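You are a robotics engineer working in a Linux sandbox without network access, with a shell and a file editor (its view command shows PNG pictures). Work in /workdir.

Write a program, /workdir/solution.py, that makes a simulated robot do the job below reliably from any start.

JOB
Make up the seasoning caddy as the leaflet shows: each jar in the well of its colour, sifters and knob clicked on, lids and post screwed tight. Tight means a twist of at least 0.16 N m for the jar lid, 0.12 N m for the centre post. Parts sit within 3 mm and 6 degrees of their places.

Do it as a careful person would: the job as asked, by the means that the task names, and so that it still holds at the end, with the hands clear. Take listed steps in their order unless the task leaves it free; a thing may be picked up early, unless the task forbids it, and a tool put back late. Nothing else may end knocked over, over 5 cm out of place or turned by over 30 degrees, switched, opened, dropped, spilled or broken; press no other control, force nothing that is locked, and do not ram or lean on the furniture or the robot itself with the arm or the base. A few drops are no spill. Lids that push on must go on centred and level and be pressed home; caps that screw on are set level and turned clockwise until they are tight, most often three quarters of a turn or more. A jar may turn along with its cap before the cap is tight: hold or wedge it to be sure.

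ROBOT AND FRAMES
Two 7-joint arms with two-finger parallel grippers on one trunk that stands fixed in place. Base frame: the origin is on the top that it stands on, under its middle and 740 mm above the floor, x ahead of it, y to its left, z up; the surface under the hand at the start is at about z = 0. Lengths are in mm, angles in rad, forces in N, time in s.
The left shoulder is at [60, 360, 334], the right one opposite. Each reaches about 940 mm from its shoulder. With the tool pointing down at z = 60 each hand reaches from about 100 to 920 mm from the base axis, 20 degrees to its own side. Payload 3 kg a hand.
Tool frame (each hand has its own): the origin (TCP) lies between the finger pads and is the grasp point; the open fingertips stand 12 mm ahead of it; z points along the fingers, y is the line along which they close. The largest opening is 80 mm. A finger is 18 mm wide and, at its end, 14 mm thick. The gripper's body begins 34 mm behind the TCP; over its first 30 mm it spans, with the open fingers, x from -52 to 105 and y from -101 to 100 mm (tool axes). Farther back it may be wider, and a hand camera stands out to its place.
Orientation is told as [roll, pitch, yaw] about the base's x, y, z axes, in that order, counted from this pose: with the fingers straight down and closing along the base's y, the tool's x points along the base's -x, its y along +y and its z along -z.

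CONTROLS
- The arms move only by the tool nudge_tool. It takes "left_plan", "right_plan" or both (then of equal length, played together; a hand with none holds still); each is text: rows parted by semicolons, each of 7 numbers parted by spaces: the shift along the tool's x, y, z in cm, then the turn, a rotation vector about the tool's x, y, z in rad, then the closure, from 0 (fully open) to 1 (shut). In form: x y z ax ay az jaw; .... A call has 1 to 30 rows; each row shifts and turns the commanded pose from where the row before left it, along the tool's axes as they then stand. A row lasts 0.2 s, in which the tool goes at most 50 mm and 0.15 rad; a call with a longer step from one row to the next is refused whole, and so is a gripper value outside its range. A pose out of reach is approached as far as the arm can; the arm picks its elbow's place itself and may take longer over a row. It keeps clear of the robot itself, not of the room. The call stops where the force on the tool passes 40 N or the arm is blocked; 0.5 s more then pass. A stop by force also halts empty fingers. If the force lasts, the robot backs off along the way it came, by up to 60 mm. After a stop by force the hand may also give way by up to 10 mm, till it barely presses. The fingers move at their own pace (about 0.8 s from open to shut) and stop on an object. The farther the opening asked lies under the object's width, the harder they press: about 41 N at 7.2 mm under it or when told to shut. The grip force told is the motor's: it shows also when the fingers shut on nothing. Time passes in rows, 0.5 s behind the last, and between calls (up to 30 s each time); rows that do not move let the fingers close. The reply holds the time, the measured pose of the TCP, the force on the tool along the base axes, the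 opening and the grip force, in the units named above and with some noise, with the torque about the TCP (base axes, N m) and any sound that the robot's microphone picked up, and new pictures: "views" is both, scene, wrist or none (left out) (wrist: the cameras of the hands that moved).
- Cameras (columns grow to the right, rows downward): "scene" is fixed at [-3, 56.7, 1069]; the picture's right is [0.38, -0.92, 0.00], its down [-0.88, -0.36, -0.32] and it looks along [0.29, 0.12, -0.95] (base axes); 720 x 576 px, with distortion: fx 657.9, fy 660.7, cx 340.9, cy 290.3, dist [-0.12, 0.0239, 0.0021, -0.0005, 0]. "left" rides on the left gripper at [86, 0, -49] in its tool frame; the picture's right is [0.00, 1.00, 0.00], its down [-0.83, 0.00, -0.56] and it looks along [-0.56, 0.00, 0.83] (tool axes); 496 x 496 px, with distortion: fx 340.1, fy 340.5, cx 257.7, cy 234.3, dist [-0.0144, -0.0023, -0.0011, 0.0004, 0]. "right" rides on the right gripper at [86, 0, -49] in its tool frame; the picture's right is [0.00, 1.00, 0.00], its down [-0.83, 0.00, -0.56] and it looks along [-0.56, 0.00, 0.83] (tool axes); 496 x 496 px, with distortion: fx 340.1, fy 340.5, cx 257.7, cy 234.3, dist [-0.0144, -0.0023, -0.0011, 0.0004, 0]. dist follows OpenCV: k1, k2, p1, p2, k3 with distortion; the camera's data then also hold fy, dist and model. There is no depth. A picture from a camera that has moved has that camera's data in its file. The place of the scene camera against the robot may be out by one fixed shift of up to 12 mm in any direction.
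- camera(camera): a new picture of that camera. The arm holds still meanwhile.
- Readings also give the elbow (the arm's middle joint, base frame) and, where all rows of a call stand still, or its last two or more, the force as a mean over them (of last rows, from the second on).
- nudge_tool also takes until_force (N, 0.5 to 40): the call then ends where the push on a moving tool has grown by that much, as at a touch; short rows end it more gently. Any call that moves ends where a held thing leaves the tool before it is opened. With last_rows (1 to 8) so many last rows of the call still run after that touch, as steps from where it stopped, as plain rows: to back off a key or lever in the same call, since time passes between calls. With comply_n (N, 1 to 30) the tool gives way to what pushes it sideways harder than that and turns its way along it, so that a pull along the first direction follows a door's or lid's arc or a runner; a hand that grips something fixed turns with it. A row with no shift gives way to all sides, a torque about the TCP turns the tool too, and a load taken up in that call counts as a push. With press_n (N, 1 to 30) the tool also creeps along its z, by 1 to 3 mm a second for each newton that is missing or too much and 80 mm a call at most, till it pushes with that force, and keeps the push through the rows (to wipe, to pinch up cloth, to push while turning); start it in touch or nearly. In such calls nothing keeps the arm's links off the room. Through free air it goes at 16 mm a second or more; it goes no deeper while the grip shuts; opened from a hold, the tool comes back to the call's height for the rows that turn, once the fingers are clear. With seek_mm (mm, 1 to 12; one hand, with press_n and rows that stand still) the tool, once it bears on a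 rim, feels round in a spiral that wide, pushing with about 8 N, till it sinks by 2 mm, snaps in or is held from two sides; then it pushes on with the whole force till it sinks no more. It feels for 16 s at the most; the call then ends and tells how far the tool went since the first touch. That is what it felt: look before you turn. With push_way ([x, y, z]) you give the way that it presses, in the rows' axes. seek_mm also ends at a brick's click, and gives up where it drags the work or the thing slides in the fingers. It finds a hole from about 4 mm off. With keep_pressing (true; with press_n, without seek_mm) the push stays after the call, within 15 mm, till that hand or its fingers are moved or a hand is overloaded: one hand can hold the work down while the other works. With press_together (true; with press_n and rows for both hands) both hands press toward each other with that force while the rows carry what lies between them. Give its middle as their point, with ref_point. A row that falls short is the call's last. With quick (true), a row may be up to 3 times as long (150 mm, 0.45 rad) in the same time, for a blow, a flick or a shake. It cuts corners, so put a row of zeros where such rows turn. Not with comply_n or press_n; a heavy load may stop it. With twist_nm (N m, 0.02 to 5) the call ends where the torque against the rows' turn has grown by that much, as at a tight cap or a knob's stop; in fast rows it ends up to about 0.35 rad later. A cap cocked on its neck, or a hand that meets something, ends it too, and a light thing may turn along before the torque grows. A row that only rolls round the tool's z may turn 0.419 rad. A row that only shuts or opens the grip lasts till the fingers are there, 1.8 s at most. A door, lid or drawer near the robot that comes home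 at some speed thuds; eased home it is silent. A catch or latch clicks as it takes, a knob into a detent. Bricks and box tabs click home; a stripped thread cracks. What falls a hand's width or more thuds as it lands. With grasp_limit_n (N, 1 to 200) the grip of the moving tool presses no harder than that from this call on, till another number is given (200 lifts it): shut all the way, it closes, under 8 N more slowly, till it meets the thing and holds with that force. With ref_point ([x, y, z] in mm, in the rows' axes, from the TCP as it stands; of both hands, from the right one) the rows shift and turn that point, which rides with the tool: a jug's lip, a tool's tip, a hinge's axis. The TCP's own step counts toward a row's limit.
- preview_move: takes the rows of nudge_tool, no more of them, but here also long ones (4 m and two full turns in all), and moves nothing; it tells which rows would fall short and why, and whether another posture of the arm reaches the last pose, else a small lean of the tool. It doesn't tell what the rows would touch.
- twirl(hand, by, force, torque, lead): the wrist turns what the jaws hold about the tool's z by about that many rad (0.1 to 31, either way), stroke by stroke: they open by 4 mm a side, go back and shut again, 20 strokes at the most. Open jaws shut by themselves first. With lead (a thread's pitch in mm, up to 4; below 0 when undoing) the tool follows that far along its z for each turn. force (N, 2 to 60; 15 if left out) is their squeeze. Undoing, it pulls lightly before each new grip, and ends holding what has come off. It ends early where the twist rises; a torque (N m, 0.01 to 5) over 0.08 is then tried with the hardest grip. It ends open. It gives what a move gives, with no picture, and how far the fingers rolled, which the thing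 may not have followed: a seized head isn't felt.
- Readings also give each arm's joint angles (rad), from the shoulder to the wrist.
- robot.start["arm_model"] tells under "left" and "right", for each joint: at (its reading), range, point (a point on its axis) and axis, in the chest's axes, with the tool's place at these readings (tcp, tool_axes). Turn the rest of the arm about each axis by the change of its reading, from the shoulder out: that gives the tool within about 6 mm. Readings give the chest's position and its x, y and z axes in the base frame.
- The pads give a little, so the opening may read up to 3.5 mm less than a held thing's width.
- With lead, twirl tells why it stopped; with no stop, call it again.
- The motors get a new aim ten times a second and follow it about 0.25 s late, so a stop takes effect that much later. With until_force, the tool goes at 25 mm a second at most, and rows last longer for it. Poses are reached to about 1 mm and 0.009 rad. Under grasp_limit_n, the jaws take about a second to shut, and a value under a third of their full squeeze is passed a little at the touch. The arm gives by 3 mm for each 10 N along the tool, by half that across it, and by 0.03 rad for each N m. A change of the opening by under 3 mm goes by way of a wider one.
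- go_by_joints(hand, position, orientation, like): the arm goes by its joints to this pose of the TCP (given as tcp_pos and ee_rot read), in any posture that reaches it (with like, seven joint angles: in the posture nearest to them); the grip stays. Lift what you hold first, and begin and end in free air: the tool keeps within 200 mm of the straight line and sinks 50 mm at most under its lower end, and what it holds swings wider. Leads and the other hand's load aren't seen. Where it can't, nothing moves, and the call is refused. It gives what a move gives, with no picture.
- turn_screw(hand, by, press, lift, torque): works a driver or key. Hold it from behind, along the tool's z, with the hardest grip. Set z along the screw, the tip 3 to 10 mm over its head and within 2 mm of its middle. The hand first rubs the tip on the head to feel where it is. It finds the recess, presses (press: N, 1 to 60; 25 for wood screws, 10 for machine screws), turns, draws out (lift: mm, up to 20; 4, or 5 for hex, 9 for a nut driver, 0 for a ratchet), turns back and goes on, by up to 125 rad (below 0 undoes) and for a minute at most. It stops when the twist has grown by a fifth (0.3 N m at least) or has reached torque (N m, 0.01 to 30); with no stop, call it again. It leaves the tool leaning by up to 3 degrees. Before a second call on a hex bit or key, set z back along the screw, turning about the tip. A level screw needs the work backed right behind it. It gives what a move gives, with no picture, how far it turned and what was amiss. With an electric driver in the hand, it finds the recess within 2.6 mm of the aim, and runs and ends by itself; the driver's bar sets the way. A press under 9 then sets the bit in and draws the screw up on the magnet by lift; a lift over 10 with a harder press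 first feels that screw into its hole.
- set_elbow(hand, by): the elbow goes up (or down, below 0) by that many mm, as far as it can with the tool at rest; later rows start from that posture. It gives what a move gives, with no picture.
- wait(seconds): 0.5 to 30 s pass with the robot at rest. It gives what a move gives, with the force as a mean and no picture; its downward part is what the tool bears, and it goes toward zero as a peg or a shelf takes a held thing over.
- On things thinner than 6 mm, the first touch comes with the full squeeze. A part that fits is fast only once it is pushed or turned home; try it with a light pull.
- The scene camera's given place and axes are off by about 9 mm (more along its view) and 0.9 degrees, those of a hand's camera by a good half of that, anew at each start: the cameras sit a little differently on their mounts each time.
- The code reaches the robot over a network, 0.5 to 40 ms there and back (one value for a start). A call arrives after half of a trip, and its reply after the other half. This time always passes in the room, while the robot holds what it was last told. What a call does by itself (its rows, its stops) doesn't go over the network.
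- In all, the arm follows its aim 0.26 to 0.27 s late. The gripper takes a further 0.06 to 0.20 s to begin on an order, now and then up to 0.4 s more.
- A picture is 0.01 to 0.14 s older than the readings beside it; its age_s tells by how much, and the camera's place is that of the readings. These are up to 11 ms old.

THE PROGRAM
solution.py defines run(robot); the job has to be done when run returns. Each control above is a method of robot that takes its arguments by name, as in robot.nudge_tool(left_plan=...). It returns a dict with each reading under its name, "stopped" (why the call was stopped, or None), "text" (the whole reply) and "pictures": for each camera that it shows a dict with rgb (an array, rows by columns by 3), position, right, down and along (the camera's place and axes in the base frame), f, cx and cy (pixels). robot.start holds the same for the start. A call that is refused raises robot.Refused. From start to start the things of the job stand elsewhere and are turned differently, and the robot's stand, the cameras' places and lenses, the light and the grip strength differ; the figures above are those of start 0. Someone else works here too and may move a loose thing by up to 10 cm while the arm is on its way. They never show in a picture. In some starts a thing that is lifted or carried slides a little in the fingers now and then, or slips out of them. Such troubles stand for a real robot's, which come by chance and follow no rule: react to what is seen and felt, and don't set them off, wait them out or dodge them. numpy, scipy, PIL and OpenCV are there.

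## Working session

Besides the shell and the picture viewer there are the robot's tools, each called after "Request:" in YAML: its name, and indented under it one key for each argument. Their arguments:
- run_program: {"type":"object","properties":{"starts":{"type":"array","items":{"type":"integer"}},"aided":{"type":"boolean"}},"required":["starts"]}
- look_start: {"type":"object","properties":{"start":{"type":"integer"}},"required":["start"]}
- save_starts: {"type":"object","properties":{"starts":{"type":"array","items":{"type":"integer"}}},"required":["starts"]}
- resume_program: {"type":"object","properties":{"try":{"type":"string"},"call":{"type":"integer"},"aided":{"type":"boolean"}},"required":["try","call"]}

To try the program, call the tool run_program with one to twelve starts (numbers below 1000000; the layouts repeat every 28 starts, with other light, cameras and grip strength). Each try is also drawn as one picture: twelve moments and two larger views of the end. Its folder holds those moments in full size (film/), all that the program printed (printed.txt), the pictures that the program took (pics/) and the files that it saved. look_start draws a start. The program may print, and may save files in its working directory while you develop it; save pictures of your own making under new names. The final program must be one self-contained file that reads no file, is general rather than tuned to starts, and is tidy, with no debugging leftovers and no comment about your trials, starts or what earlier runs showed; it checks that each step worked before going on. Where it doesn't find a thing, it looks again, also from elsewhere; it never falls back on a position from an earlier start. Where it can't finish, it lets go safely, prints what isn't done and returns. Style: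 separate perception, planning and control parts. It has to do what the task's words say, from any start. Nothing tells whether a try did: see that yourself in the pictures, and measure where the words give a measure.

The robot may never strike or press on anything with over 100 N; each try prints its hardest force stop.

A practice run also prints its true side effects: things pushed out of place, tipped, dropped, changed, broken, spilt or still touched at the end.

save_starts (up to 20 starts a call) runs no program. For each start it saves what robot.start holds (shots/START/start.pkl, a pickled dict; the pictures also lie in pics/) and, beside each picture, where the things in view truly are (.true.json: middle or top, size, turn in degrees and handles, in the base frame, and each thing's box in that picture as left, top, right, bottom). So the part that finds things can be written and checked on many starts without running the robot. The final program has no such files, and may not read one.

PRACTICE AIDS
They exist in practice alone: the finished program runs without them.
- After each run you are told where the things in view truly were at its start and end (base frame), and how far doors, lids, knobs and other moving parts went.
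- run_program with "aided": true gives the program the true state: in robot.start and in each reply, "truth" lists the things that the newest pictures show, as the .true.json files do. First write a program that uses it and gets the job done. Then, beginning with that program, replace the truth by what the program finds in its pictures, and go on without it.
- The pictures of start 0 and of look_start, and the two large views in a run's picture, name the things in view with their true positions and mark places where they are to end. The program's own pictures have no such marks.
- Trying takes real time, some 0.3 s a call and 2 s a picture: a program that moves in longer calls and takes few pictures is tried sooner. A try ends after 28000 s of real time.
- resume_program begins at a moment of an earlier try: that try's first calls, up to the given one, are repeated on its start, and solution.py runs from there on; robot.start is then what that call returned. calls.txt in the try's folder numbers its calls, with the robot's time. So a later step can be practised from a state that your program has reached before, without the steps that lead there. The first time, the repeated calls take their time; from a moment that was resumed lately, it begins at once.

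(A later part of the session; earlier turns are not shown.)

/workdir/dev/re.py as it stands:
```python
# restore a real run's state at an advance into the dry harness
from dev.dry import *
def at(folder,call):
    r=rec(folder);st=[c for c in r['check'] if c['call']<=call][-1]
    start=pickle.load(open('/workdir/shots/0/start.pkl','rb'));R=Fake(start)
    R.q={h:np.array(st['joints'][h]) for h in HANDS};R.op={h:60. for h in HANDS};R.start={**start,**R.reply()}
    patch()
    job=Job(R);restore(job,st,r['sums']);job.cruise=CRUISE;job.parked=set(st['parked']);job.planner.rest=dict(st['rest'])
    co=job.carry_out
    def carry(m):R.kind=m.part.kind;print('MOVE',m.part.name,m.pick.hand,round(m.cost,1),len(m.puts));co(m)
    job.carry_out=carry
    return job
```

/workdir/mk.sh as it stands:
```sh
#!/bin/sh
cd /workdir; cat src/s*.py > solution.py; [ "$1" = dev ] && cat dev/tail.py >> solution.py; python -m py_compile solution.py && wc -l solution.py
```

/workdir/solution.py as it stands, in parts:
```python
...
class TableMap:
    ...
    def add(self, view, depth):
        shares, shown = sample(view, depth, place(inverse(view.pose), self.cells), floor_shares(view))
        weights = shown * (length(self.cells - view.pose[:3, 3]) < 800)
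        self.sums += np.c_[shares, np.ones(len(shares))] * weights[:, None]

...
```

```bash
cd /workdir && python - <<'E'
import re
s=open('src/s4a_look.py').read().strip('\n')
open('src/s4a_look.py','w').write('\n\n'+s+'\n')
s=open('src/s3_arm.py').read().rstrip('\n')
open('src/s3_arm.py','w').write(s+'\n')
E
./mk.sh && cat > dev/tidy.py <<'E'
import re, ast, collections
s=open('/workdir/solution.py').read()
print('blank runs', [s[:m.start()].count('\n') for m in re.finditer(r'\n\n\n\n',s)])
print('long', [i for i,l in enumerate(s.split('\n')) if len(l)>120], 'trailing', [i for i,l in enumerate(s.split('\n')) if l!=l.rstrip()])
t=ast.parse(s)
words=collections.Counter(re.findall(r'\w+',s))
names=set()
for n in ast.walk(t):
    if isinstance(n,(ast.FunctionDef,ast.ClassDef)): names.add(n.name)
    if isinstance(n,ast.Name) and isinstance(n.ctx,ast.Store): names.add(n.id)
    if isinstance(n,ast.alias): names.add(n.asname or n.name)
    if isinstance(n,ast.arg): names.add(n.arg)
    if isinstance(n,ast.Attribute) and isinstance(n.ctx,ast.Store): names.add(n.attr)
print('unused',[n for n in names if words[n]<2])
print('io',re.findall(r'.*(?:open\(|pickle|truth|print\().*',s))
E
python dev/tidy.py
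```

```text
2829 solution.py
Traceback (most recent call last):
  File "/workdir/dev/tidy.py", line 1, in <module>
    import re, ast, collections
  File "/workdir/dev/re.py", line 2, in <module>
    from dev.dry import *
  File "/workdir/dev/dry.py", line 2, in <module>
    import dev.lib as L
  File "/workdir/dev/lib.py", line 1, in <module>
    import sys,glob,pickle,os,time,json
    magic_check = re.compile('([*?[])')
AttributeError: module 're' has no attribute 'compile' (consider renaming '/workdir/dev/re.py' since it has the same name as the standard library module named 're' and prevents importing that standard library module)
```

```bash
cd /workdir && python -m dev.tidy; md5sum solution.py; df -h /workdir | tail -1
```

```text
blank runs []
long [] trailing []
unused ['__str__']
io ['                print(f"Setback: {setback}")', '                print(f"While withdrawing: {trouble}")', '        print("Not fitted: " + ", ".join(undone) if undone else "The caddy is made up.")', '        print(f"Stopped: {trouble}")']
aec724d683a8a04832c8618793bbc0c5  solution.py
/dev/vda        252G  2.7G   79G   4% /
```

Request:
run_program:
  starts: [200,201,202,203,204,205,206,207,208,209,210,211]

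```text
start 200: the program ran to its end; ended at 968 s after 523 calls; force stops 4, the hardest at 75 N; side effects: none; picture: runs/047_start200/film.png
truly, at the start (base frame, mm): caddy base middle [260.0, 460.0, 20.0], turned -90.0 degrees; paprika jar middle [269.0, 886.0, 56.0], turned 70.0 degrees; turmeric jar middle [238.0, 632.0, 56.0], turned 114.0 degrees; oregano jar middle [475.0, 798.0, 48.0], turned 112.0 degrees; garlic jar middle [265.0, 734.0, 56.0], turned -125.0 degrees; pepper jar middle [111.0, 642.0, 48.0], turned 177.0 degrees; sifter middle [81.0, 496.0, 5.0], turned -140.0 degrees; jar lid middle [-27.0, 223.0, 11.0], turned -16.0 degrees; sifter middle [270.0, 3.0, 11.0], turned 154.0 degrees; jar lid middle [329.0, 229.0, 19.0], turned 179.0 degrees; sifter middle [101.0, 208.0, 5.0], turned -177.0 degrees; jar lid middle [18.0, 100.0, 11.0], turned -158.0 degrees; sifter middle [458.0, 139.0, 5.0], turned -163.0 degrees; jar lid middle [146.0, -54.0, 11.0], turned -2.0 degrees; sifter middle [304.0, 96.0, 13.0], turned -99.0 degrees; jar lid middle [513.0, 215.0, 11.0], turned 0.0 degrees
truly, at the end (base frame, mm): caddy base middle [302.0, 474.0, 20.0], turned 60.0 degrees; paprika jar middle [200.0, 742.0, 56.0], turned -21.0 degrees; turmeric jar middle [356.0, 523.0, 58.0], turned 39.0 degrees; oregano jar middle [273.0, 540.0, 58.0], turned 117.0 degrees; garlic jar middle [231.0, 466.0, 58.0], turned 4.0 degrees; pepper jar middle [288.0, 404.0, 58.0], turned -15.0 degrees; jar lid middle [-27.0, 223.0, 11.0], turned -16.0 degrees; jar lid middle [200.0, 742.0, 103.0], turned 138.0 degrees; jar lid middle [356.0, 523.0, 100.0], turned 175.0 degrees; jar lid middle [231.0, 466.0, 100.0], turned -170.0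 degrees; jar lid middle [288.0, 404.0, 100.0], turned -176.0 degrees
Setback: the sifter is not where it was
Setback: the sifter is not where it was
Setback: the left arm met something
Setback: the left arm met something
Stopped: the arms keep meeting things that were not seen
While withdrawing: the arms keep meeting things that were not seen
Not fitted: 1 x post, 1 x knob, 2 x lid

start 201: the program ran to its end; ended at 1106 s after 595 calls; force stops 0; side effects: none; picture: runs/047_start201/film.png
truly, at the start (base frame, mm): caddy base middle [292.0, 308.0, 20.0], turned -88.0 degrees; turmeric jar middle [413.0, 633.0, 56.0], turned 57.0 degrees; oregano jar middle [502.0, 705.0, 22.0], turned -78.0 degrees; garlic jar middle [147.0, 753.0, 48.0], turned 140.0 degrees; pepper jar middle [346.0, 503.0, 56.0], turned -118.0 degrees; sifter middle [80.0, 166.0, 5.0], turned -62.0 degrees; jar lid middle [72.0, 79.0, 11.0], turned -129.0 degrees; sifter middle [198.0, -119.0, 11.0], turned 24.0 degrees; jar lid middle [387.0, -35.0, 19.0], turned -163.0 degrees; sifter middle [404.0, -121.0, 13.0], turned 103.0 degrees; jar lid middle [192.0, -203.0, 11.0], turned 23.0 degrees; sifter middle [220.0, -32.0, 13.0], turned -8.0 degrees; jar lid middle [311.0, 39.0, 19.0], turned 115.0 degrees; sifter middle [395.0, -202.0, 5.0], turned 97.0 degrees; jar lid middle [403.0, 128.0, 19.0], turned 135.0 degrees; centre post middle [292.0, 724.0, 77.0], turned 66.0 degrees
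truly, at the end (base frame, mm): caddy base middle [370.0, 309.0, 20.0], turned -39.0 degrees; paprika jar middle [325.0, 253.0, 58.0], turned 138.0 degrees; turmeric jar middle [409.0, 249.0, 58.0], turned 120.0 degrees; oregano jar middle [439.0, 328.0, 58.0], turned -168.0 degrees; garlic jar middle [373.0, 381.0, 58.0], turned 174.0 degrees; pepper jar middle [302.0, 334.0, 58.0], turned -24.0 degrees; jar lid middle [373.0, 381.0, 100.0], turned 91.0 degrees; jar lid middle [325.0, 253.0, 100.0], turned 96.0 degrees; jar lid middle [439.0, 328.0, 100.0], turned -136.0 degrees; jar lid middle [302.0, 334.0, 100.0], turned -41.0 degrees; jar lid middle [409.0, 249.0, 100.0], turned -26.0 degrees; centre post middle [370.0, 309.0, 97.0], turned 68.0 degrees; carrying knob middle [370.0, 309.0, 168.0], turned 113.0 degrees
Setback: the lid is not where it was
Setback: the knob is not where it was
The caddy is made up.

start 202: the program ran to its end; ended at 1406 s after 754 calls; force stops 0; side effects: none; picture: runs/047_start202/film.png
truly, at the start (base frame, mm): caddy base middle [310.0, -90.0, 20.0], turned -90.0 degrees; paprika jar middle [407.0, 323.0, 56.0], turned -31.0 degrees; turmeric jar middle [501.0, 163.0, 48.0], turned 26.0 degrees; oregano jar middle [264.0, 449.0, 48.0], turned -64.0 degrees; garlic jar middle [100.0, 1.0, 48.0], turned 54.0 degrees; pepper jar middle [150.0, 74.0, 22.0], turned -103.0 degrees; sifter middle [281.0, -253.0, 13.0], turned 129.0 degrees; jar lid middle [215.0, -383.0, 19.0], turned 43.0 degrees; sifter middle [320.0, 71.0, 13.0], turned -135.0 degrees; sifter middle [317.0, -355.0, 13.0], turned -20.0 degrees; jar lid middle [146.0, -255.0, 11.0], turned 106.0 degrees; sifter middle [301.0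, -439.0, 13.0], turned -172.0 degrees; jar lid middle [393.0, -598.0, 11.0], turned 126.0 degrees; sifter middle [423.0, -460.0, 11.0], turned 91.0 degrees; jar lid middle [393.0, -335.0, 19.0], turned -40.0 degrees; centre post middle [258.0, 61.0, 77.0], turned 20.0 degrees
truly, at the end (base frame, mm): caddy base middle [310.0, -89.0, 20.0], turned -90.0 degrees; paprika jar middle [238.0, -88.0, 58.0], turned -93.0 degrees; turmeric jar middle [287.0, -157.0, 58.0], turned -112.0 degrees; oregano jar middle [368.0, -131.0, 58.0], turned -40.0 degrees; garlic jar middle [368.0, -47.0, 58.0], turned 32.0 degrees; pepper jar middle [288.0, -20.0, 58.0], turned -166.0 degrees; jar lid middle [287.0, -157.0, 100.0], turned 43.0 degrees; jar lid middle [288.0, -20.0, 100.0], turned -72.0 degrees; jar lid middle [238.0, -88.0, 100.0], turned -114.0 degrees; jar lid middle [368.0, -47.0, 100.0], turned -177.0 degrees; jar lid middle [368.0, -131.0, 100.0], turned -162.0 degrees; centre post middle [310.0, -89.0, 97.0], turned 31.0 degrees; carrying knob middle [310.0, -89.0, 168.0], turned -86.0 degrees
Setback: the left arm did not arrive: None
Setback: the yellow jar met something above the table
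Setback: the yellow jar is not where it was
Setback: the blue jar is not where it was
Setback: the purple jar lies otherwise than it seemed from afar
Setback: the left arm did not arrive: stopped (left hand): the held thing left the tool; the commanded pose is now the measured one
Setback: the sifter is not where it was
Setback: the sifter is not where it was
The caddy is made up.

start 203: the program ran to its end; ended at 1238 s after 648 calls; force stops 0; side effects: none; picture: runs/047_start203/film.png
truly, at the start (base frame, mm): caddy base middle [294.0, 503.0, 20.0], turned -91.0 degrees; paprika jar middle [76.0, 796.0, 48.0], turned -139.0 degrees; turmeric jar middle [172.0, 1001.0, 48.0], turned -97.0 degrees; oregano jar middle [123.0, 570.0, 48.0], turned 10.0 degrees; garlic jar middle [89.0, 674.0, 48.0], turned -138.0 degrees; pepper jar middle [397.0, 834.0, 56.0], turned 111.0 degrees; sifter middle [230.0, 104.0, 13.0], turned -167.0 degrees; jar lid middle [233.0, 232.0, 19.0], turned -33.0 degrees; sifter middle [514.0, 260.0, 5.0], turned 158.0 degrees; jar lid middle [421.0, 168.0, 18.0], turned -132.0 degrees; jar lid middle [380.0, 69.0, 19.0], turned -21.0 degrees; sifter middle [21.0, 137.0, 5.0], turned -171.0 degrees; jar lid middle [324.0, 331.0, 19.0], turned -65.0 degrees; sifter middle [139.0, 189.0, 5.0], turned 131.0 degrees; jar lid middle [291.0, 6.0, 11.0], turned 67.0 degrees; centre post middle [288.0, 751.0, 77.0], turned -156.0 degrees
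truly, at the end (base frame, mm): caddy base middle [351.0, 511.0, 20.0], turned 79.0 degrees; paprika jar middle [421.0, 497.0, 58.0], turned 76.0 degrees; turmeric jar middle [386.0, 574.0, 58.0], turned 59.0 degrees; oregano jar middle [302.0, 564.0, 58.0], turned 40.0 degrees; garlic jar middle [285.0, 481.0, 58.0], turned 22.0 degrees; pepper jar middle [359.0, 439.0, 58.0], turned -86.0 degrees; jar lid middle [421.0, 497.0, 100.0], turned -24.0 degrees; jar lid middle [360.0, 439.0, 100.0], turned -127.0 degrees; jar lid middle [302.0, 564.0, 100.0], turned -34.0 degrees; jar lid middle [285.0, 481.0, 100.0], turned -162.0 degrees; jar lid middle [386.0, 574.0, 100.0], turned 83.0 degrees; centre post middle [351.0, 511.0, 97.0], turned 155.0 degrees; carrying knob middle [351.0, 511.0, 168.0], turned 76.0 degrees
Setback: the sifter is not where it was
The caddy is made up.

start 204: the program ran to its end; ended at 1197 s after 640 calls; force stops 0; side effects: none; picture: runs/047_start204/film.png
truly, at the start (base frame, mm): caddy base middle [304.0, 106.0, 20.0], turned -90.0 degrees; paprika jar middle [309.0, 267.0, 56.0], turned 166.0 degrees; oregano jar middle [90.0, 53.0, 48.0], turned -21.0 degrees; garlic jar middle [250.0, 346.0, 56.0], turned 105.0 degrees; pepper jar middle [168.0, 249.0, 48.0], turned 32.0 degrees; sifter middle [219.0, -382.0, 5.0], turned 154.0 degrees; jar lid middle [380.0, -166.0, 19.0], turned -107.0 degrees; sifter middle [412.0, -261.0, 13.0], turned 50.0 degrees; jar lid middle [399.0, -331.0, 19.0], turned -100.0 degrees; sifter middle [409.0, -44.0, 13.0], turned -81.0 degrees; jar lid middle [322.0, -292.0, 19.0], turned -64.0 degrees; sifter middle [466.0, -158.0, 5.0], turned 160.0 degrees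; jar lid middle [222.0, -225.0, 19.0], turned -133.0 degrees; sifter middle [139.0, -145.0, 5.0], turned 12.0 degrees; jar lid middle [22.0, -139.0, 11.0], turned 110.0 degrees; centre post middle [415.0, 517.0, 77.0], turned -108.0 degrees
truly, at the end (base frame, mm): caddy base middle [304.0, 106.0, 20.0], turned -90.0 degrees; paprika jar middle [232.0, 106.0, 58.0], turned 177.0 degrees; turmeric jar middle [282.0, 38.0, 58.0], turned 69.0 degrees; oregano jar middle [363.0, 64.0, 58.0], turned -39.0 degrees; garlic jar middle [363.0, 149.0, 58.0], turned -57.0 degrees; pepper jar middle [282.0, 175.0, 58.0], turned 105.0 degrees; jar lid middle [363.0, 64.0, 100.0], turned -164.0 degrees; jar lid middle [363.0, 149.0, 100.0], turned -142.0 degrees; jar lid middle [232.0, 106.0, 100.0], turned 35.0 degrees; jar lid middle [282.0, 38.0, 100.0], turned -163.0 degrees; jar lid middle [282.0, 175.0, 100.0], turned -168.0 degrees; centre post middle [304.0, 106.0, 97.0], turned -105.0 degrees; carrying knob middle [304.0, 106.0, 168.0], turned -49.0 degrees
Setback: the green jar is not where it was
Setback: the purple jar is not where it was
Setback: the right arm did not arrive: stopped (right hand): the held thing left the tool; the commanded pose is now the measured one
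The caddy is made up.

start 205: the program ran to its end; ended at 1144 s after 597 calls; force stops 0; side effects: none; picture: runs/047_start205/film.png
truly, at the start (base frame, mm): caddy base middle [310.0, 210.0, 20.0], turned -90.0 degrees; paprika jar middle [401.0, 469.0, 56.0], turned 71.0 degrees; turmeric jar middle [318.0, 614.0, 56.0], turned 123.0 degrees; oregano jar middle [106.0, 121.0, 48.0], turned -100.0 degrees; garlic jar middle [267.0, 711.0, 48.0], turned -43.0 degrees; pepper jar middle [326.0, 514.0, 56.0], turned -179.0 degrees; sifter middle [286.0, -289.0, 5.0], turned -112.0 degrees; jar lid middle [568.0, -52.0, 11.0], turned -50.0 degrees; sifter middle [325.0, -20.0, 13.0], turned 135.0 degrees; jar lid middle [265.0, -193.0, 19.0], turned 174.0 degrees; sifter middle [416.0, 27.0, 13.0], turned -91.0 degrees; jar lid middle [300.0, -113.0, 19.0], turned -71.0 degrees; sifter middle [67.0, -121.0, 5.0], turned -74.0 degrees; jar lid middle [218.0, 7.0, 19.0], turned -115.0 degrees; sifter middle [68.0, -187.0, 5.0], turned 74.0 degrees; jar lid middle [362.0, -234.0, 19.0], turned -14.0 degrees
truly, at the end (base frame, mm): caddy base middle [310.0, 210.0, 20.0], turned -91.0 degrees; paprika jar middle [238.0, 211.0, 58.0], turned 86.0 degrees; turmeric jar middle [287.0, 142.0, 58.0], turned -22.0 degrees; oregano jar middle [368.0, 167.0, 58.0], turned -130.0 degrees; garlic jar middle [369.0, 252.0, 58.0], turned -148.0 degrees; pepper jar middle [289.0, 279.0, 58.0], turned 105.0 degrees; jar lid middle [287.0, 142.0, 100.0], turned -87.0 degrees; jar lid middle [289.0, 279.0, 100.0], turned -55.0 degrees; jar lid middle [368.0, 167.0, 100.0], turned -146.0 degrees; jar lid middle [238.0, 211.0, 100.0], turned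 170.0 degrees; jar lid middle [369.0, 252.0, 100.0], turned -143.0 degrees; centre post middle [310.0, 210.0, 97.0], turned -149.0 degrees; carrying knob middle [310.0, 210.0, 168.0], turned -38.0 degrees
Setback: the knob is not where it was
Setback: the knob lies otherwise than it seemed from afar
The caddy is made up.

start 206: the program ran to its end; ended at 1178 s after 624 calls; force stops 0; side effects: none; picture: runs/047_start206/film.png
truly, at the start (base frame, mm): caddy base middle [275.0, 411.0, 20.0], turned -92.0 degrees; paprika jar middle [461.0, 558.0, 22.0], turned 34.0 degrees; turmeric jar middle [356.0, 823.0, 56.0], turned 73.0 degrees; oregano jar middle [117.0, 715.0, 22.0], turned 83.0 degrees; garlic jar middle [446.0, 891.0, 48.0], turned -79.0 degrees; pepper jar middle [294.0, 573.0, 56.0], turned 75.0 degrees; sifter middle [279.0, 80.0, 13.0], turned 85.0 degrees; jar lid middle [292.0, 241.0, 19.0], turned 65.0 degrees; sifter middle [564.0, 120.0, 5.0], turned -147.0 degrees; sifter middle [366.0, 81.0, 13.0], turned 166.0 degrees; jar lid middle [165.0, 37.0, 11.0], turned 16.0 degrees; sifter middle [229.0, 9.0, 13.0], turned -90.0 degrees; jar lid middle [367.0, -15.0, 19.0], turned -72.0 degrees; centre post middle [386.0, 677.0, 77.0], turned -165.0 degrees; carrying knob middle [116.0, 825.0, 15.0], turned 3.0 degrees; beige cutting board middle [310.0, 705.0, 4.0], turned -90.0 degrees
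truly, at the end (base frame, mm): caddy base middle [377.0, 408.0, 20.0], turned 122.0 degrees; paprika jar middle [438.0, 446.0, 58.0], turned 29.0 degrees; turmeric jar middle [360.0, 478.0, 58.0], turned 101.0 degrees; oregano jar middle [305.0, 413.0, 58.0], turned -7.0 degrees; garlic jar middle [350.0, 341.0, 58.0], turned 155.0 degrees; pepper jar middle [432.0, 362.0, 58.0], turned -133.0 degrees; jar lid middle [350.0, 341.0, 100.0], turned -178.0 degrees; jar lid middle [305.0, 413.0, 100.0], turned 6.0 degrees; jar lid middle [438.0, 446.0, 100.0], turned 71.0 degrees; jar lid middle [432.0, 362.0, 100.0], turned 64.0 degrees; jar lid middle [360.0, 478.0, 100.0], turned -22.0 degrees; centre post middle [377.0, 408.0, 97.0], turned 83.0 degrees; carrying knob middle [377.0, 408.0, 168.0], turned -45.0 degrees
The caddy is made up.

start 207: the program ran to its end; ended at 1275 s after 692 calls; force stops 0; side effects: none; picture: runs/047_start207/film.png
truly, at the start (base frame, mm): caddy base middle [320.0, -91.0, 20.0], turned -87.0 degrees; paprika jar middle [110.0, 6.0, 48.0], turned -55.0 degrees; turmeric jar middle [201.0, 422.0, 22.0], turned 18.0 degrees; oregano jar middle [356.0, 213.0, 56.0], turned -96.0 degrees; garlic jar middle [333.0, 420.0, 48.0], turned -178.0 degrees; pepper jar middle [400.0, 77.0, 56.0], turned 55.0 degrees; sifter middle [397.0, -360.0, 13.0], turned -110.0 degrees; jar lid middle [310.0, -325.0, 19.0], turned 109.0 degrees; sifter middle [147.0, -121.0, 5.0], turned -67.0 degrees; jar lid middle [208.0, -414.0, 19.0], turned -180.0 degrees; sifter middle [548.0, -334.0, 5.0], turned -52.0 degrees; jar lid middle [404.0, -440.0, 19.0], turned 156.0 degrees; jar lid middle [121.0, -235.0, 11.0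], turned -49.0 degrees; sifter middle [423.0, -255.0, 11.0], turned -98.0 degrees; jar lid middle [369.0, -558.0, 15.0], turned 139.0 degrees; centre post middle [60.0, 235.0, 69.0], turned 72.0 degrees
truly, at the end (base frame, mm): caddy base middle [320.0, -91.0, 20.0], turned -87.0 degrees; paprika jar middle [248.0, -94.0, 58.0], turned -91.0 degrees; turmeric jar middle [300.0, -160.0, 58.0], turned 71.0 degrees; oregano jar middle [380.0, -130.0, 58.0], turned -127.0 degrees; garlic jar middle [376.0, -46.0, 58.0], turned -145.0 degrees; pepper jar middle [294.0, -23.0, 58.0], turned 17.0 degrees; jar lid middle [380.0, -130.0, 100.0], turned 58.0 degrees; jar lid middle [248.0, -94.0, 100.0], turned -90.0 degrees; jar lid middle [376.0, -46.0, 100.0], turned 142.0 degrees; jar lid middle [300.0, -160.0, 100.0], turned 120.0 degrees; jar lid middle [294.0, -23.0, 100.0], turned -66.0 degrees; centre post middle [320.0, -91.0, 97.0], turned 112.0 degrees; carrying knob middle [320.0, -91.0, 168.0], turned 174.0 degrees
Setback: the red jar is not where it was
Setback: the yellow jar is not where it was
Setback: the sifter lies otherwise than it seemed from afar
Setback: the sifter lies otherwise than it seemed from afar
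Setback: the sifter is not where it was
Setback: the sifter is not where it was
Setback: the knob is not where it was
The caddy is made up.

start 208: the program ran to its end; ended at 1193 s after 622 calls; force stops 0; side effects: none; picture: runs/047_start208/film.png
truly, at the start (base frame, mm): caddy base middle [329.0, 228.0, 20.0], turned -93.0 degrees; paprika jar middle [410.0, 643.0, 56.0], turned 91.0 degrees; turmeric jar middle [71.0, 489.0, 48.0], turned 3.0 degrees; garlic jar middle [398.0, 472.0, 56.0], turned 68.0 degrees; pepper jar middle [257.0, 410.0, 56.0], turned -179.0 degrees; sifter middle [368.0, 20.0, 13.0], turned 155.0 degrees; jar lid middle [136.0, 71.0, 11.0], turned 126.0 degrees; sifter middle [344.0, -65.0, 13.0], turned -55.0 degrees; jar lid middle [224.0, -74.0, 19.0], turned -91.0 degrees; sifter middle [486.0, -52.0, 5.0], turned 50.0 degrees; jar lid middle [416.0, -290.0, 11.0], turned -171.0 degrees; jar lid middle [141.0, -79.0, 11.0], turned 103.0 degrees; jar lid middle [60.0, -152.0, 11.0], turned 164.0 degrees; centre post middle [391.0, 551.0, 77.0], turned 153.0 degrees; beige cutting board middle [312.0, 520.0, 4.0], turned -91.0 degrees; cheese grater leaflet middle [594.0, -540.0, 133.0], turned -90.0 degrees
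truly, at the end (base frame, mm): caddy base middle [330.0, 228.0, 20.0], turned -93.0 degrees; paprika jar middle [258.0, 232.0, 58.0], turned -7.0 degrees; turmeric jar middle [303.0, 161.0, 58.0], turned 65.0 degrees; oregano jar middle [385.0, 182.0, 58.0], turned 138.0 degrees; garlic jar middle [390.0, 267.0, 58.0], turned 120.0 degrees; pepper jar middle [311.0, 297.0, 58.0], turned -168.0 degrees; jar lid middle [303.0, 161.0, 100.0], turned 20.0 degrees; jar lid middle [258.0, 232.0, 100.0], turned -174.0 degrees; jar lid middle [385.0, 182.0, 100.0], turned 117.0 degrees; jar lid middle [390.0, 267.0, 100.0], turned 74.0 degrees; jar lid middle [311.0, 297.0, 100.0], turned 164.0 degrees; centre post middle [330.0, 228.0, 97.0], turned 77.0 degrees; carrying knob middle [330.0, 228.0, 168.0], turned 155.0 degrees
The caddy is made up.

start 209: the program ran to its end; ended at 1215 s after 630 calls; force stops 0; side effects: none; picture: runs/047_start209/film.png
truly, at the start (base frame, mm): caddy base middle [310.0, -40.0, 20.0], turned -90.0 degrees; paprika jar middle [76.0, 96.0, 48.0], turned 171.0 degrees; turmeric jar middle [295.0, 408.0, 56.0], turned -67.0 degrees; oregano jar middle [173.0, 269.0, 52.0], turned -24.0 degrees; garlic jar middle [386.0, 230.0, 56.0], turned -169.0 degrees; sifter middle [95.0, -122.0, 5.0], turned 81.0 degrees; jar lid middle [107.0, -50.0, 11.0], turned -77.0 degrees; sifter middle [387.0, -226.0, 13.0], turned 136.0 degrees; jar lid middle [518.0, -340.0, 11.0], turned 56.0 degrees; sifter middle [367.0, -460.0, 13.0], turned -59.0 degrees; jar lid middle [278.0, -320.0, 19.0], turned 29.0 degrees; sifter middle [351.0, -390.0, 13.0], turned 137.0 degrees; jar lid middle [186.0, -409.0, 15.0],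 turned -2.0 degrees; sifter middle [201.0, -536.0, 5.0], turned 82.0 degrees; jar lid middle [377.0, -534.0, 11.0], turned -142.0 degrees; centre post middle [323.0, 260.0, 77.0], turned -145.0 degrees
truly, at the end (base frame, mm): caddy base middle [310.0, -40.0, 20.0], turned -91.0 degrees; paprika jar middle [238.0, -39.0, 58.0], turned 86.0 degrees; turmeric jar middle [287.0, -108.0, 58.0], turned -112.0 degrees; oregano jar middle [368.0, -83.0, 58.0], turned -127.0 degrees; garlic jar middle [369.0, 2.0, 58.0], turned 122.0 degrees; pepper jar middle [289.0, 28.0, 58.0], turned 14.0 degrees; jar lid middle [238.0, -39.0, 100.0], turned 143.0 degrees; jar lid middle [289.0, 28.0, 100.0], turned 70.0 degrees; jar lid middle [287.0, -108.0, 100.0], turned 28.0 degrees; jar lid middle [368.0, -83.0, 100.0], turned -137.0 degrees; sifter middle [287.0, -108.0, 103.0], turned -37.0 degrees; jar lid middle [369.0, 2.0, 100.0], turned -149.0 degrees
Setback: the knob is not where it was
The caddy is made up.

start 210: the program ran to its end; ended at 1276 s after 654 calls; force stops 0; side effects: none; picture: runs/047_start210/film.png
truly, at the start (base frame, mm): caddy base middle [316.0, 308.0, 20.0], turned -89.0 degrees; paprika jar middle [146.0, 692.0, 22.0], turned -84.0 degrees; turmeric jar middle [400.0, 797.0, 48.0], turned -87.0 degrees; oregano jar middle [410.0, 581.0, 56.0], turned 117.0 degrees; garlic jar middle [99.0, 632.0, 48.0], turned 110.0 degrees; pepper jar middle [253.0, 521.0, 56.0], turned 55.0 degrees; sifter middle [81.0, 73.0, 5.0], turned 133.0 degrees; jar lid middle [526.0, -62.0, 11.0], turned 126.0 degrees; sifter middle [399.0, 65.0, 13.0], turned 87.0 degrees; jar lid middle [240.0, 48.0, 19.0], turned -118.0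 degrees; sifter middle [157.0, 129.0, 5.0], turned 111.0 degrees; jar lid middle [338.0, 13.0, 19.0], turned -4.0 degrees; sifter middle [123.0, 242.0, 5.0], turned 64.0 degrees; jar lid middle [265.0, -202.0, 11.0], turned 113.0 degrees; sifter middle [211.0, -79.0, 13.0], turned 168.0 degrees; jar lid middle [336.0, 77.0, 19.0], turned -1.0 degrees
truly, at the end (base frame, mm): caddy base middle [323.0, 295.0, 20.0], turned 70.0 degrees; paprika jar middle [391.0, 271.0, 58.0], turned 67.0 degrees; turmeric jar middle [368.0, 352.0, 58.0], turned 49.0 degrees; oregano jar middle [283.0, 355.0, 58.0], turned -149.0 degrees; garlic jar middle [254.0, 275.0, 58.0], turned -167.0 degrees; pepper jar middle [321.0, 223.0, 58.0], turned 175.0 degrees; jar lid middle [321.0, 223.0, 100.0], turned 42.0 degrees; jar lid middle [283.0, 355.0, 100.0], turned 54.0 degrees; jar lid middle [391.0, 271.0, 100.0], turned -30.0 degrees; jar lid middle [368.0, 352.0, 100.0], turned 89.0 degrees; jar lid middle [254.0, 275.0, 100.0], turned 177.0 degrees; centre post middle [323.0, 295.0, 97.0], turned -38.0 degrees; carrying knob middle [323.0, 295.0, 168.0], turned -32.0 degrees
Setback: the sifter cannot be brought to its place
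Setback: the sifter cannot be brought to its place
Setback: the knob is not where it was
The caddy is made up.

start 211: the program ran to its end; ended at 1124 s after 593 calls; force stops 0; side effects: none; picture: runs/047_start211/film.png
truly, at the start (base frame, mm): caddy base middle [320.0, 408.0, 20.0], turned -91.0 degrees; paprika jar middle [284.0, 579.0, 56.0], turned 69.0 degrees; turmeric jar middle [183.0, 799.0, 22.0], turned 90.0 degrees; oregano jar middle [426.0, 776.0, 56.0], turned -125.0 degrees; garlic jar middle [354.0, 565.0, 56.0], turned -76.0 degrees; pepper jar middle [297.0, 844.0, 56.0], turned -70.0 degrees; sifter middle [310.0, 98.0, 13.0], turned -110.0 degrees; jar lid middle [317.0, 230.0, 19.0], turned -99.0 degrees; sifter middle [137.0, 147.0, 5.0], turned 2.0 degrees; jar lid middle [385.0, 125.0, 19.0], turned -36.0 degrees; sifter middle [209.0, -33.0, 11.0], turned -130.0 degrees; jar lid middle [119.0, 3.0, 11.0], turned 117.0 degrees; sifter middle [388.0, 5.0, 13.0], turned -2.0 degrees; jar lid middle [582.0, 152.0, 11.0], turned 66.0 degrees; sifter middle [391.0, -87.0, 5.0], turned 83.0 degrees; jar lid middle [310.0, -31.0, 19.0], turned -123.0 degrees
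truly, at the end (base frame, mm): caddy base middle [391.0, 408.0, 20.0], turned 69.0 degrees; paprika jar middle [458.0, 382.0, 58.0], turned 66.0 degrees; turmeric jar middle [437.0, 464.0, 58.0], turned -133.0 degrees; oregano jar middle [352.0, 469.0, 58.0], turned 29.0 degrees; garlic jar middle [321.0, 390.0, 58.0], turned -169.0 degrees; pepper jar middle [387.0, 336.0, 58.0], turned 174.0 degrees; jar lid middle [321.0, 390.0, 100.0], turned 170.0 degrees; jar lid middle [387.0, 336.0, 100.0], turned -176.0 degrees; jar lid middle [352.0, 469.0, 100.0], turned 157.0 degrees; jar lid middle [437.0, 464.0, 100.0], turned 177.0 degrees; jar lid middle [458.0, 382.0, 100.0], turned -162.0 degrees; centre post middle [391.0, 408.0, 97.0], turned 166.0 degrees; carrying knob middle [391.0, 408.0, 168.0], turned -46.0 degrees
Setback: the sifter lies otherwise than it seemed from afar
Setback: the sifter lies otherwise than it seemed from afar
The caddy is made up.
```

View /workdir/runs/047_start209/film.png

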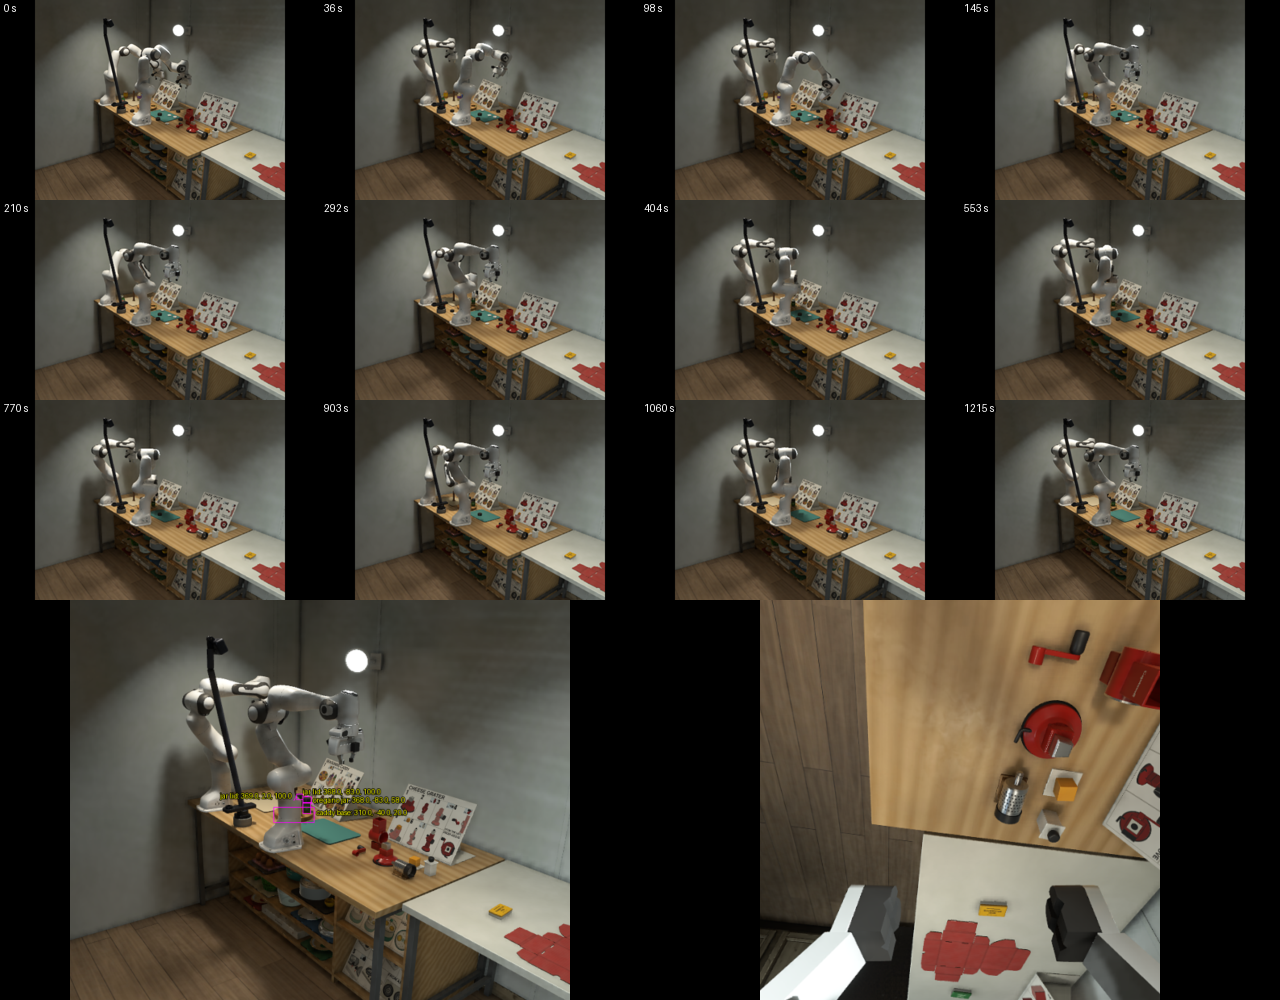

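View /workdir/runs/047_start200/film.png

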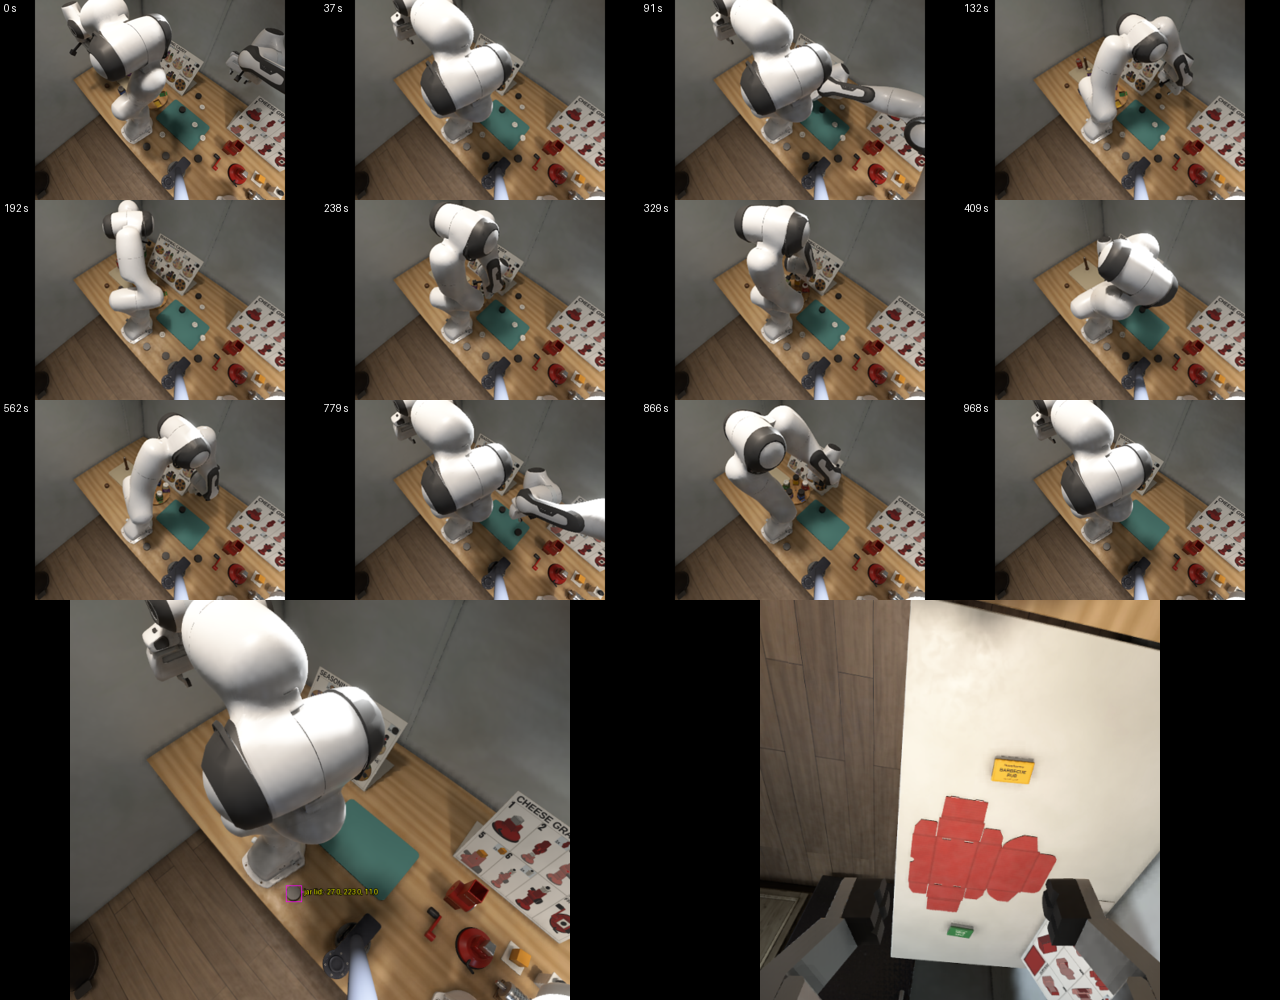

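```bash
cd /workdir; ls runs/047_start200 runs/047_start200/film; ls runs/047_start200/pics | wc -l; ls runs/047_start200/pics | tail; tail -70 runs/047_start200/calls.txt | cut -c1-220
```

```text
runs/047_start200:
calls.txt
film
film.png
pics
printed.txt
solution.py

runs/047_start200/film:
00_0s.png
01_37s.png
02_91s.png
03_132s.png
04_192s.png
05_238s.png
06_329s.png
07_409s.png
08_562s.png
09_779s.png
10_866s.png
11_968s.png
198
527_left.json
527_left.png
534_left.json
534_left.png
537_left.json
537_left.png
542_left.json
542_left.png
549_left.json
549_left.png
454 822.0 s nudge_tool
455 822.8 s go_by_joints
456 824.4 s nudge_tool
457 830.8 s nudge_tool
458 832.4 s nudge_tool
459 834.5 s nudge_tool
460 835.3 s go_by_joints
461 837.0 s nudge_tool
462 843.8 s nudge_tool
463 850.4 s nudge_tool
464 858.2 s nudge_tool
465 859.2 s nudge_tool
466 860.7 s nudge_tool
467 865.9 s go_by_joints
468 867.2 s go_by_joints
469 867.2 s camera
470 870.9 s nudge_tool
471 871.6 s go_by_joints
472 873.3 s nudge_tool
473 873.3 s camera
474 874.7 s nudge_tool
475 876.3 s go_by_joints
476 877.7 s go_by_joints
477 877.8 s camera
478 878.7 s go_by_joints
479 879.5 s go_by_joints
480 882.1 s nudge_tool
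481 883.1 s nudge_tool
482 884.6 s nudge_tool
483 886.3 s go_by_joints
484 886.3 s camera
485 889.8 s nudge_tool
486 891.2 s nudge_tool
487 891.2 s camera
488 892.6 s nudge_tool
489 894.3 s go_by_joints
490 895.6 s go_by_joints
491 897.5 s go_by_joints
492 897.5 s camera
493 898.6 s go_by_joints
494 899.5 s go_by_joints
495 900.8 s nudge_tool
496 917.8 s nudge_tool
497 919.1 s nudge_tool
498 919.1 s camera
499 920.9 s wait
500 922.9 s go_by_joints
501 925.0 s go_by_joints
502 926.4 s go_by_joints
503 927.5 s go_by_joints
504 929.0 s wait
505 930.3 s go_by_joints
506 935.0 s go_by_joints
507 936.2 s go_by_joints
508 937.3 s go_by_joints
509 938.8 s wait
510 940.3 s go_by_joints
511 942.2 s go_by_joints
512 943.4 s go_by_joints
513 944.5 s go_by_joints
514 946.1 s go_by_joints
515 948.0 s go_by_joints
516 950.1 s go_by_joints
517 952.9 s go_by_joints
518 954.3 s go_by_joints
519 955.6 s go_by_joints
520 962.4 s nudge_tool
521 963.3 s nudge_tool
522 964.9 s nudge_tool
523 967.5 s go_by_joints
```

```bash
cd /workdir && cat > dev/last.py <<'E'
import sys,glob,cv2,numpy as np,os
f=sys.argv[1];n=int(sys.argv[2]);skip=int(sys.argv[4]) if len(sys.argv)>4 else 0
ps=sorted(glob.glob(f'/workdir/runs/{f}/pics/*.png'),key=lambda p:int(os.path.basename(p).split('_')[0]))
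ps=[p for p in ps if 'scene' not in p]
ps=ps[len(ps)-n-skip:len(ps)-skip]
ims=[]
for p in ps:
    im=cv2.resize(cv2.imread(p),(380,380));cv2.putText(im,os.path.basename(p),(4,16),0,0.55,(0,255,255),2);ims.append(im)
while len(ims)%4: ims.append(np.zeros_like(ims[0]))
cv2.imwrite('/workdir/'+sys.argv[3],np.vstack([np.hstack(ims[i:i+4]) for i in range(0,len(ims),4)]))
E
python -m dev.last 047_start209 8 a.png; python -m dev.last 047_start200 12 b.png
```

```text
(no output)
```

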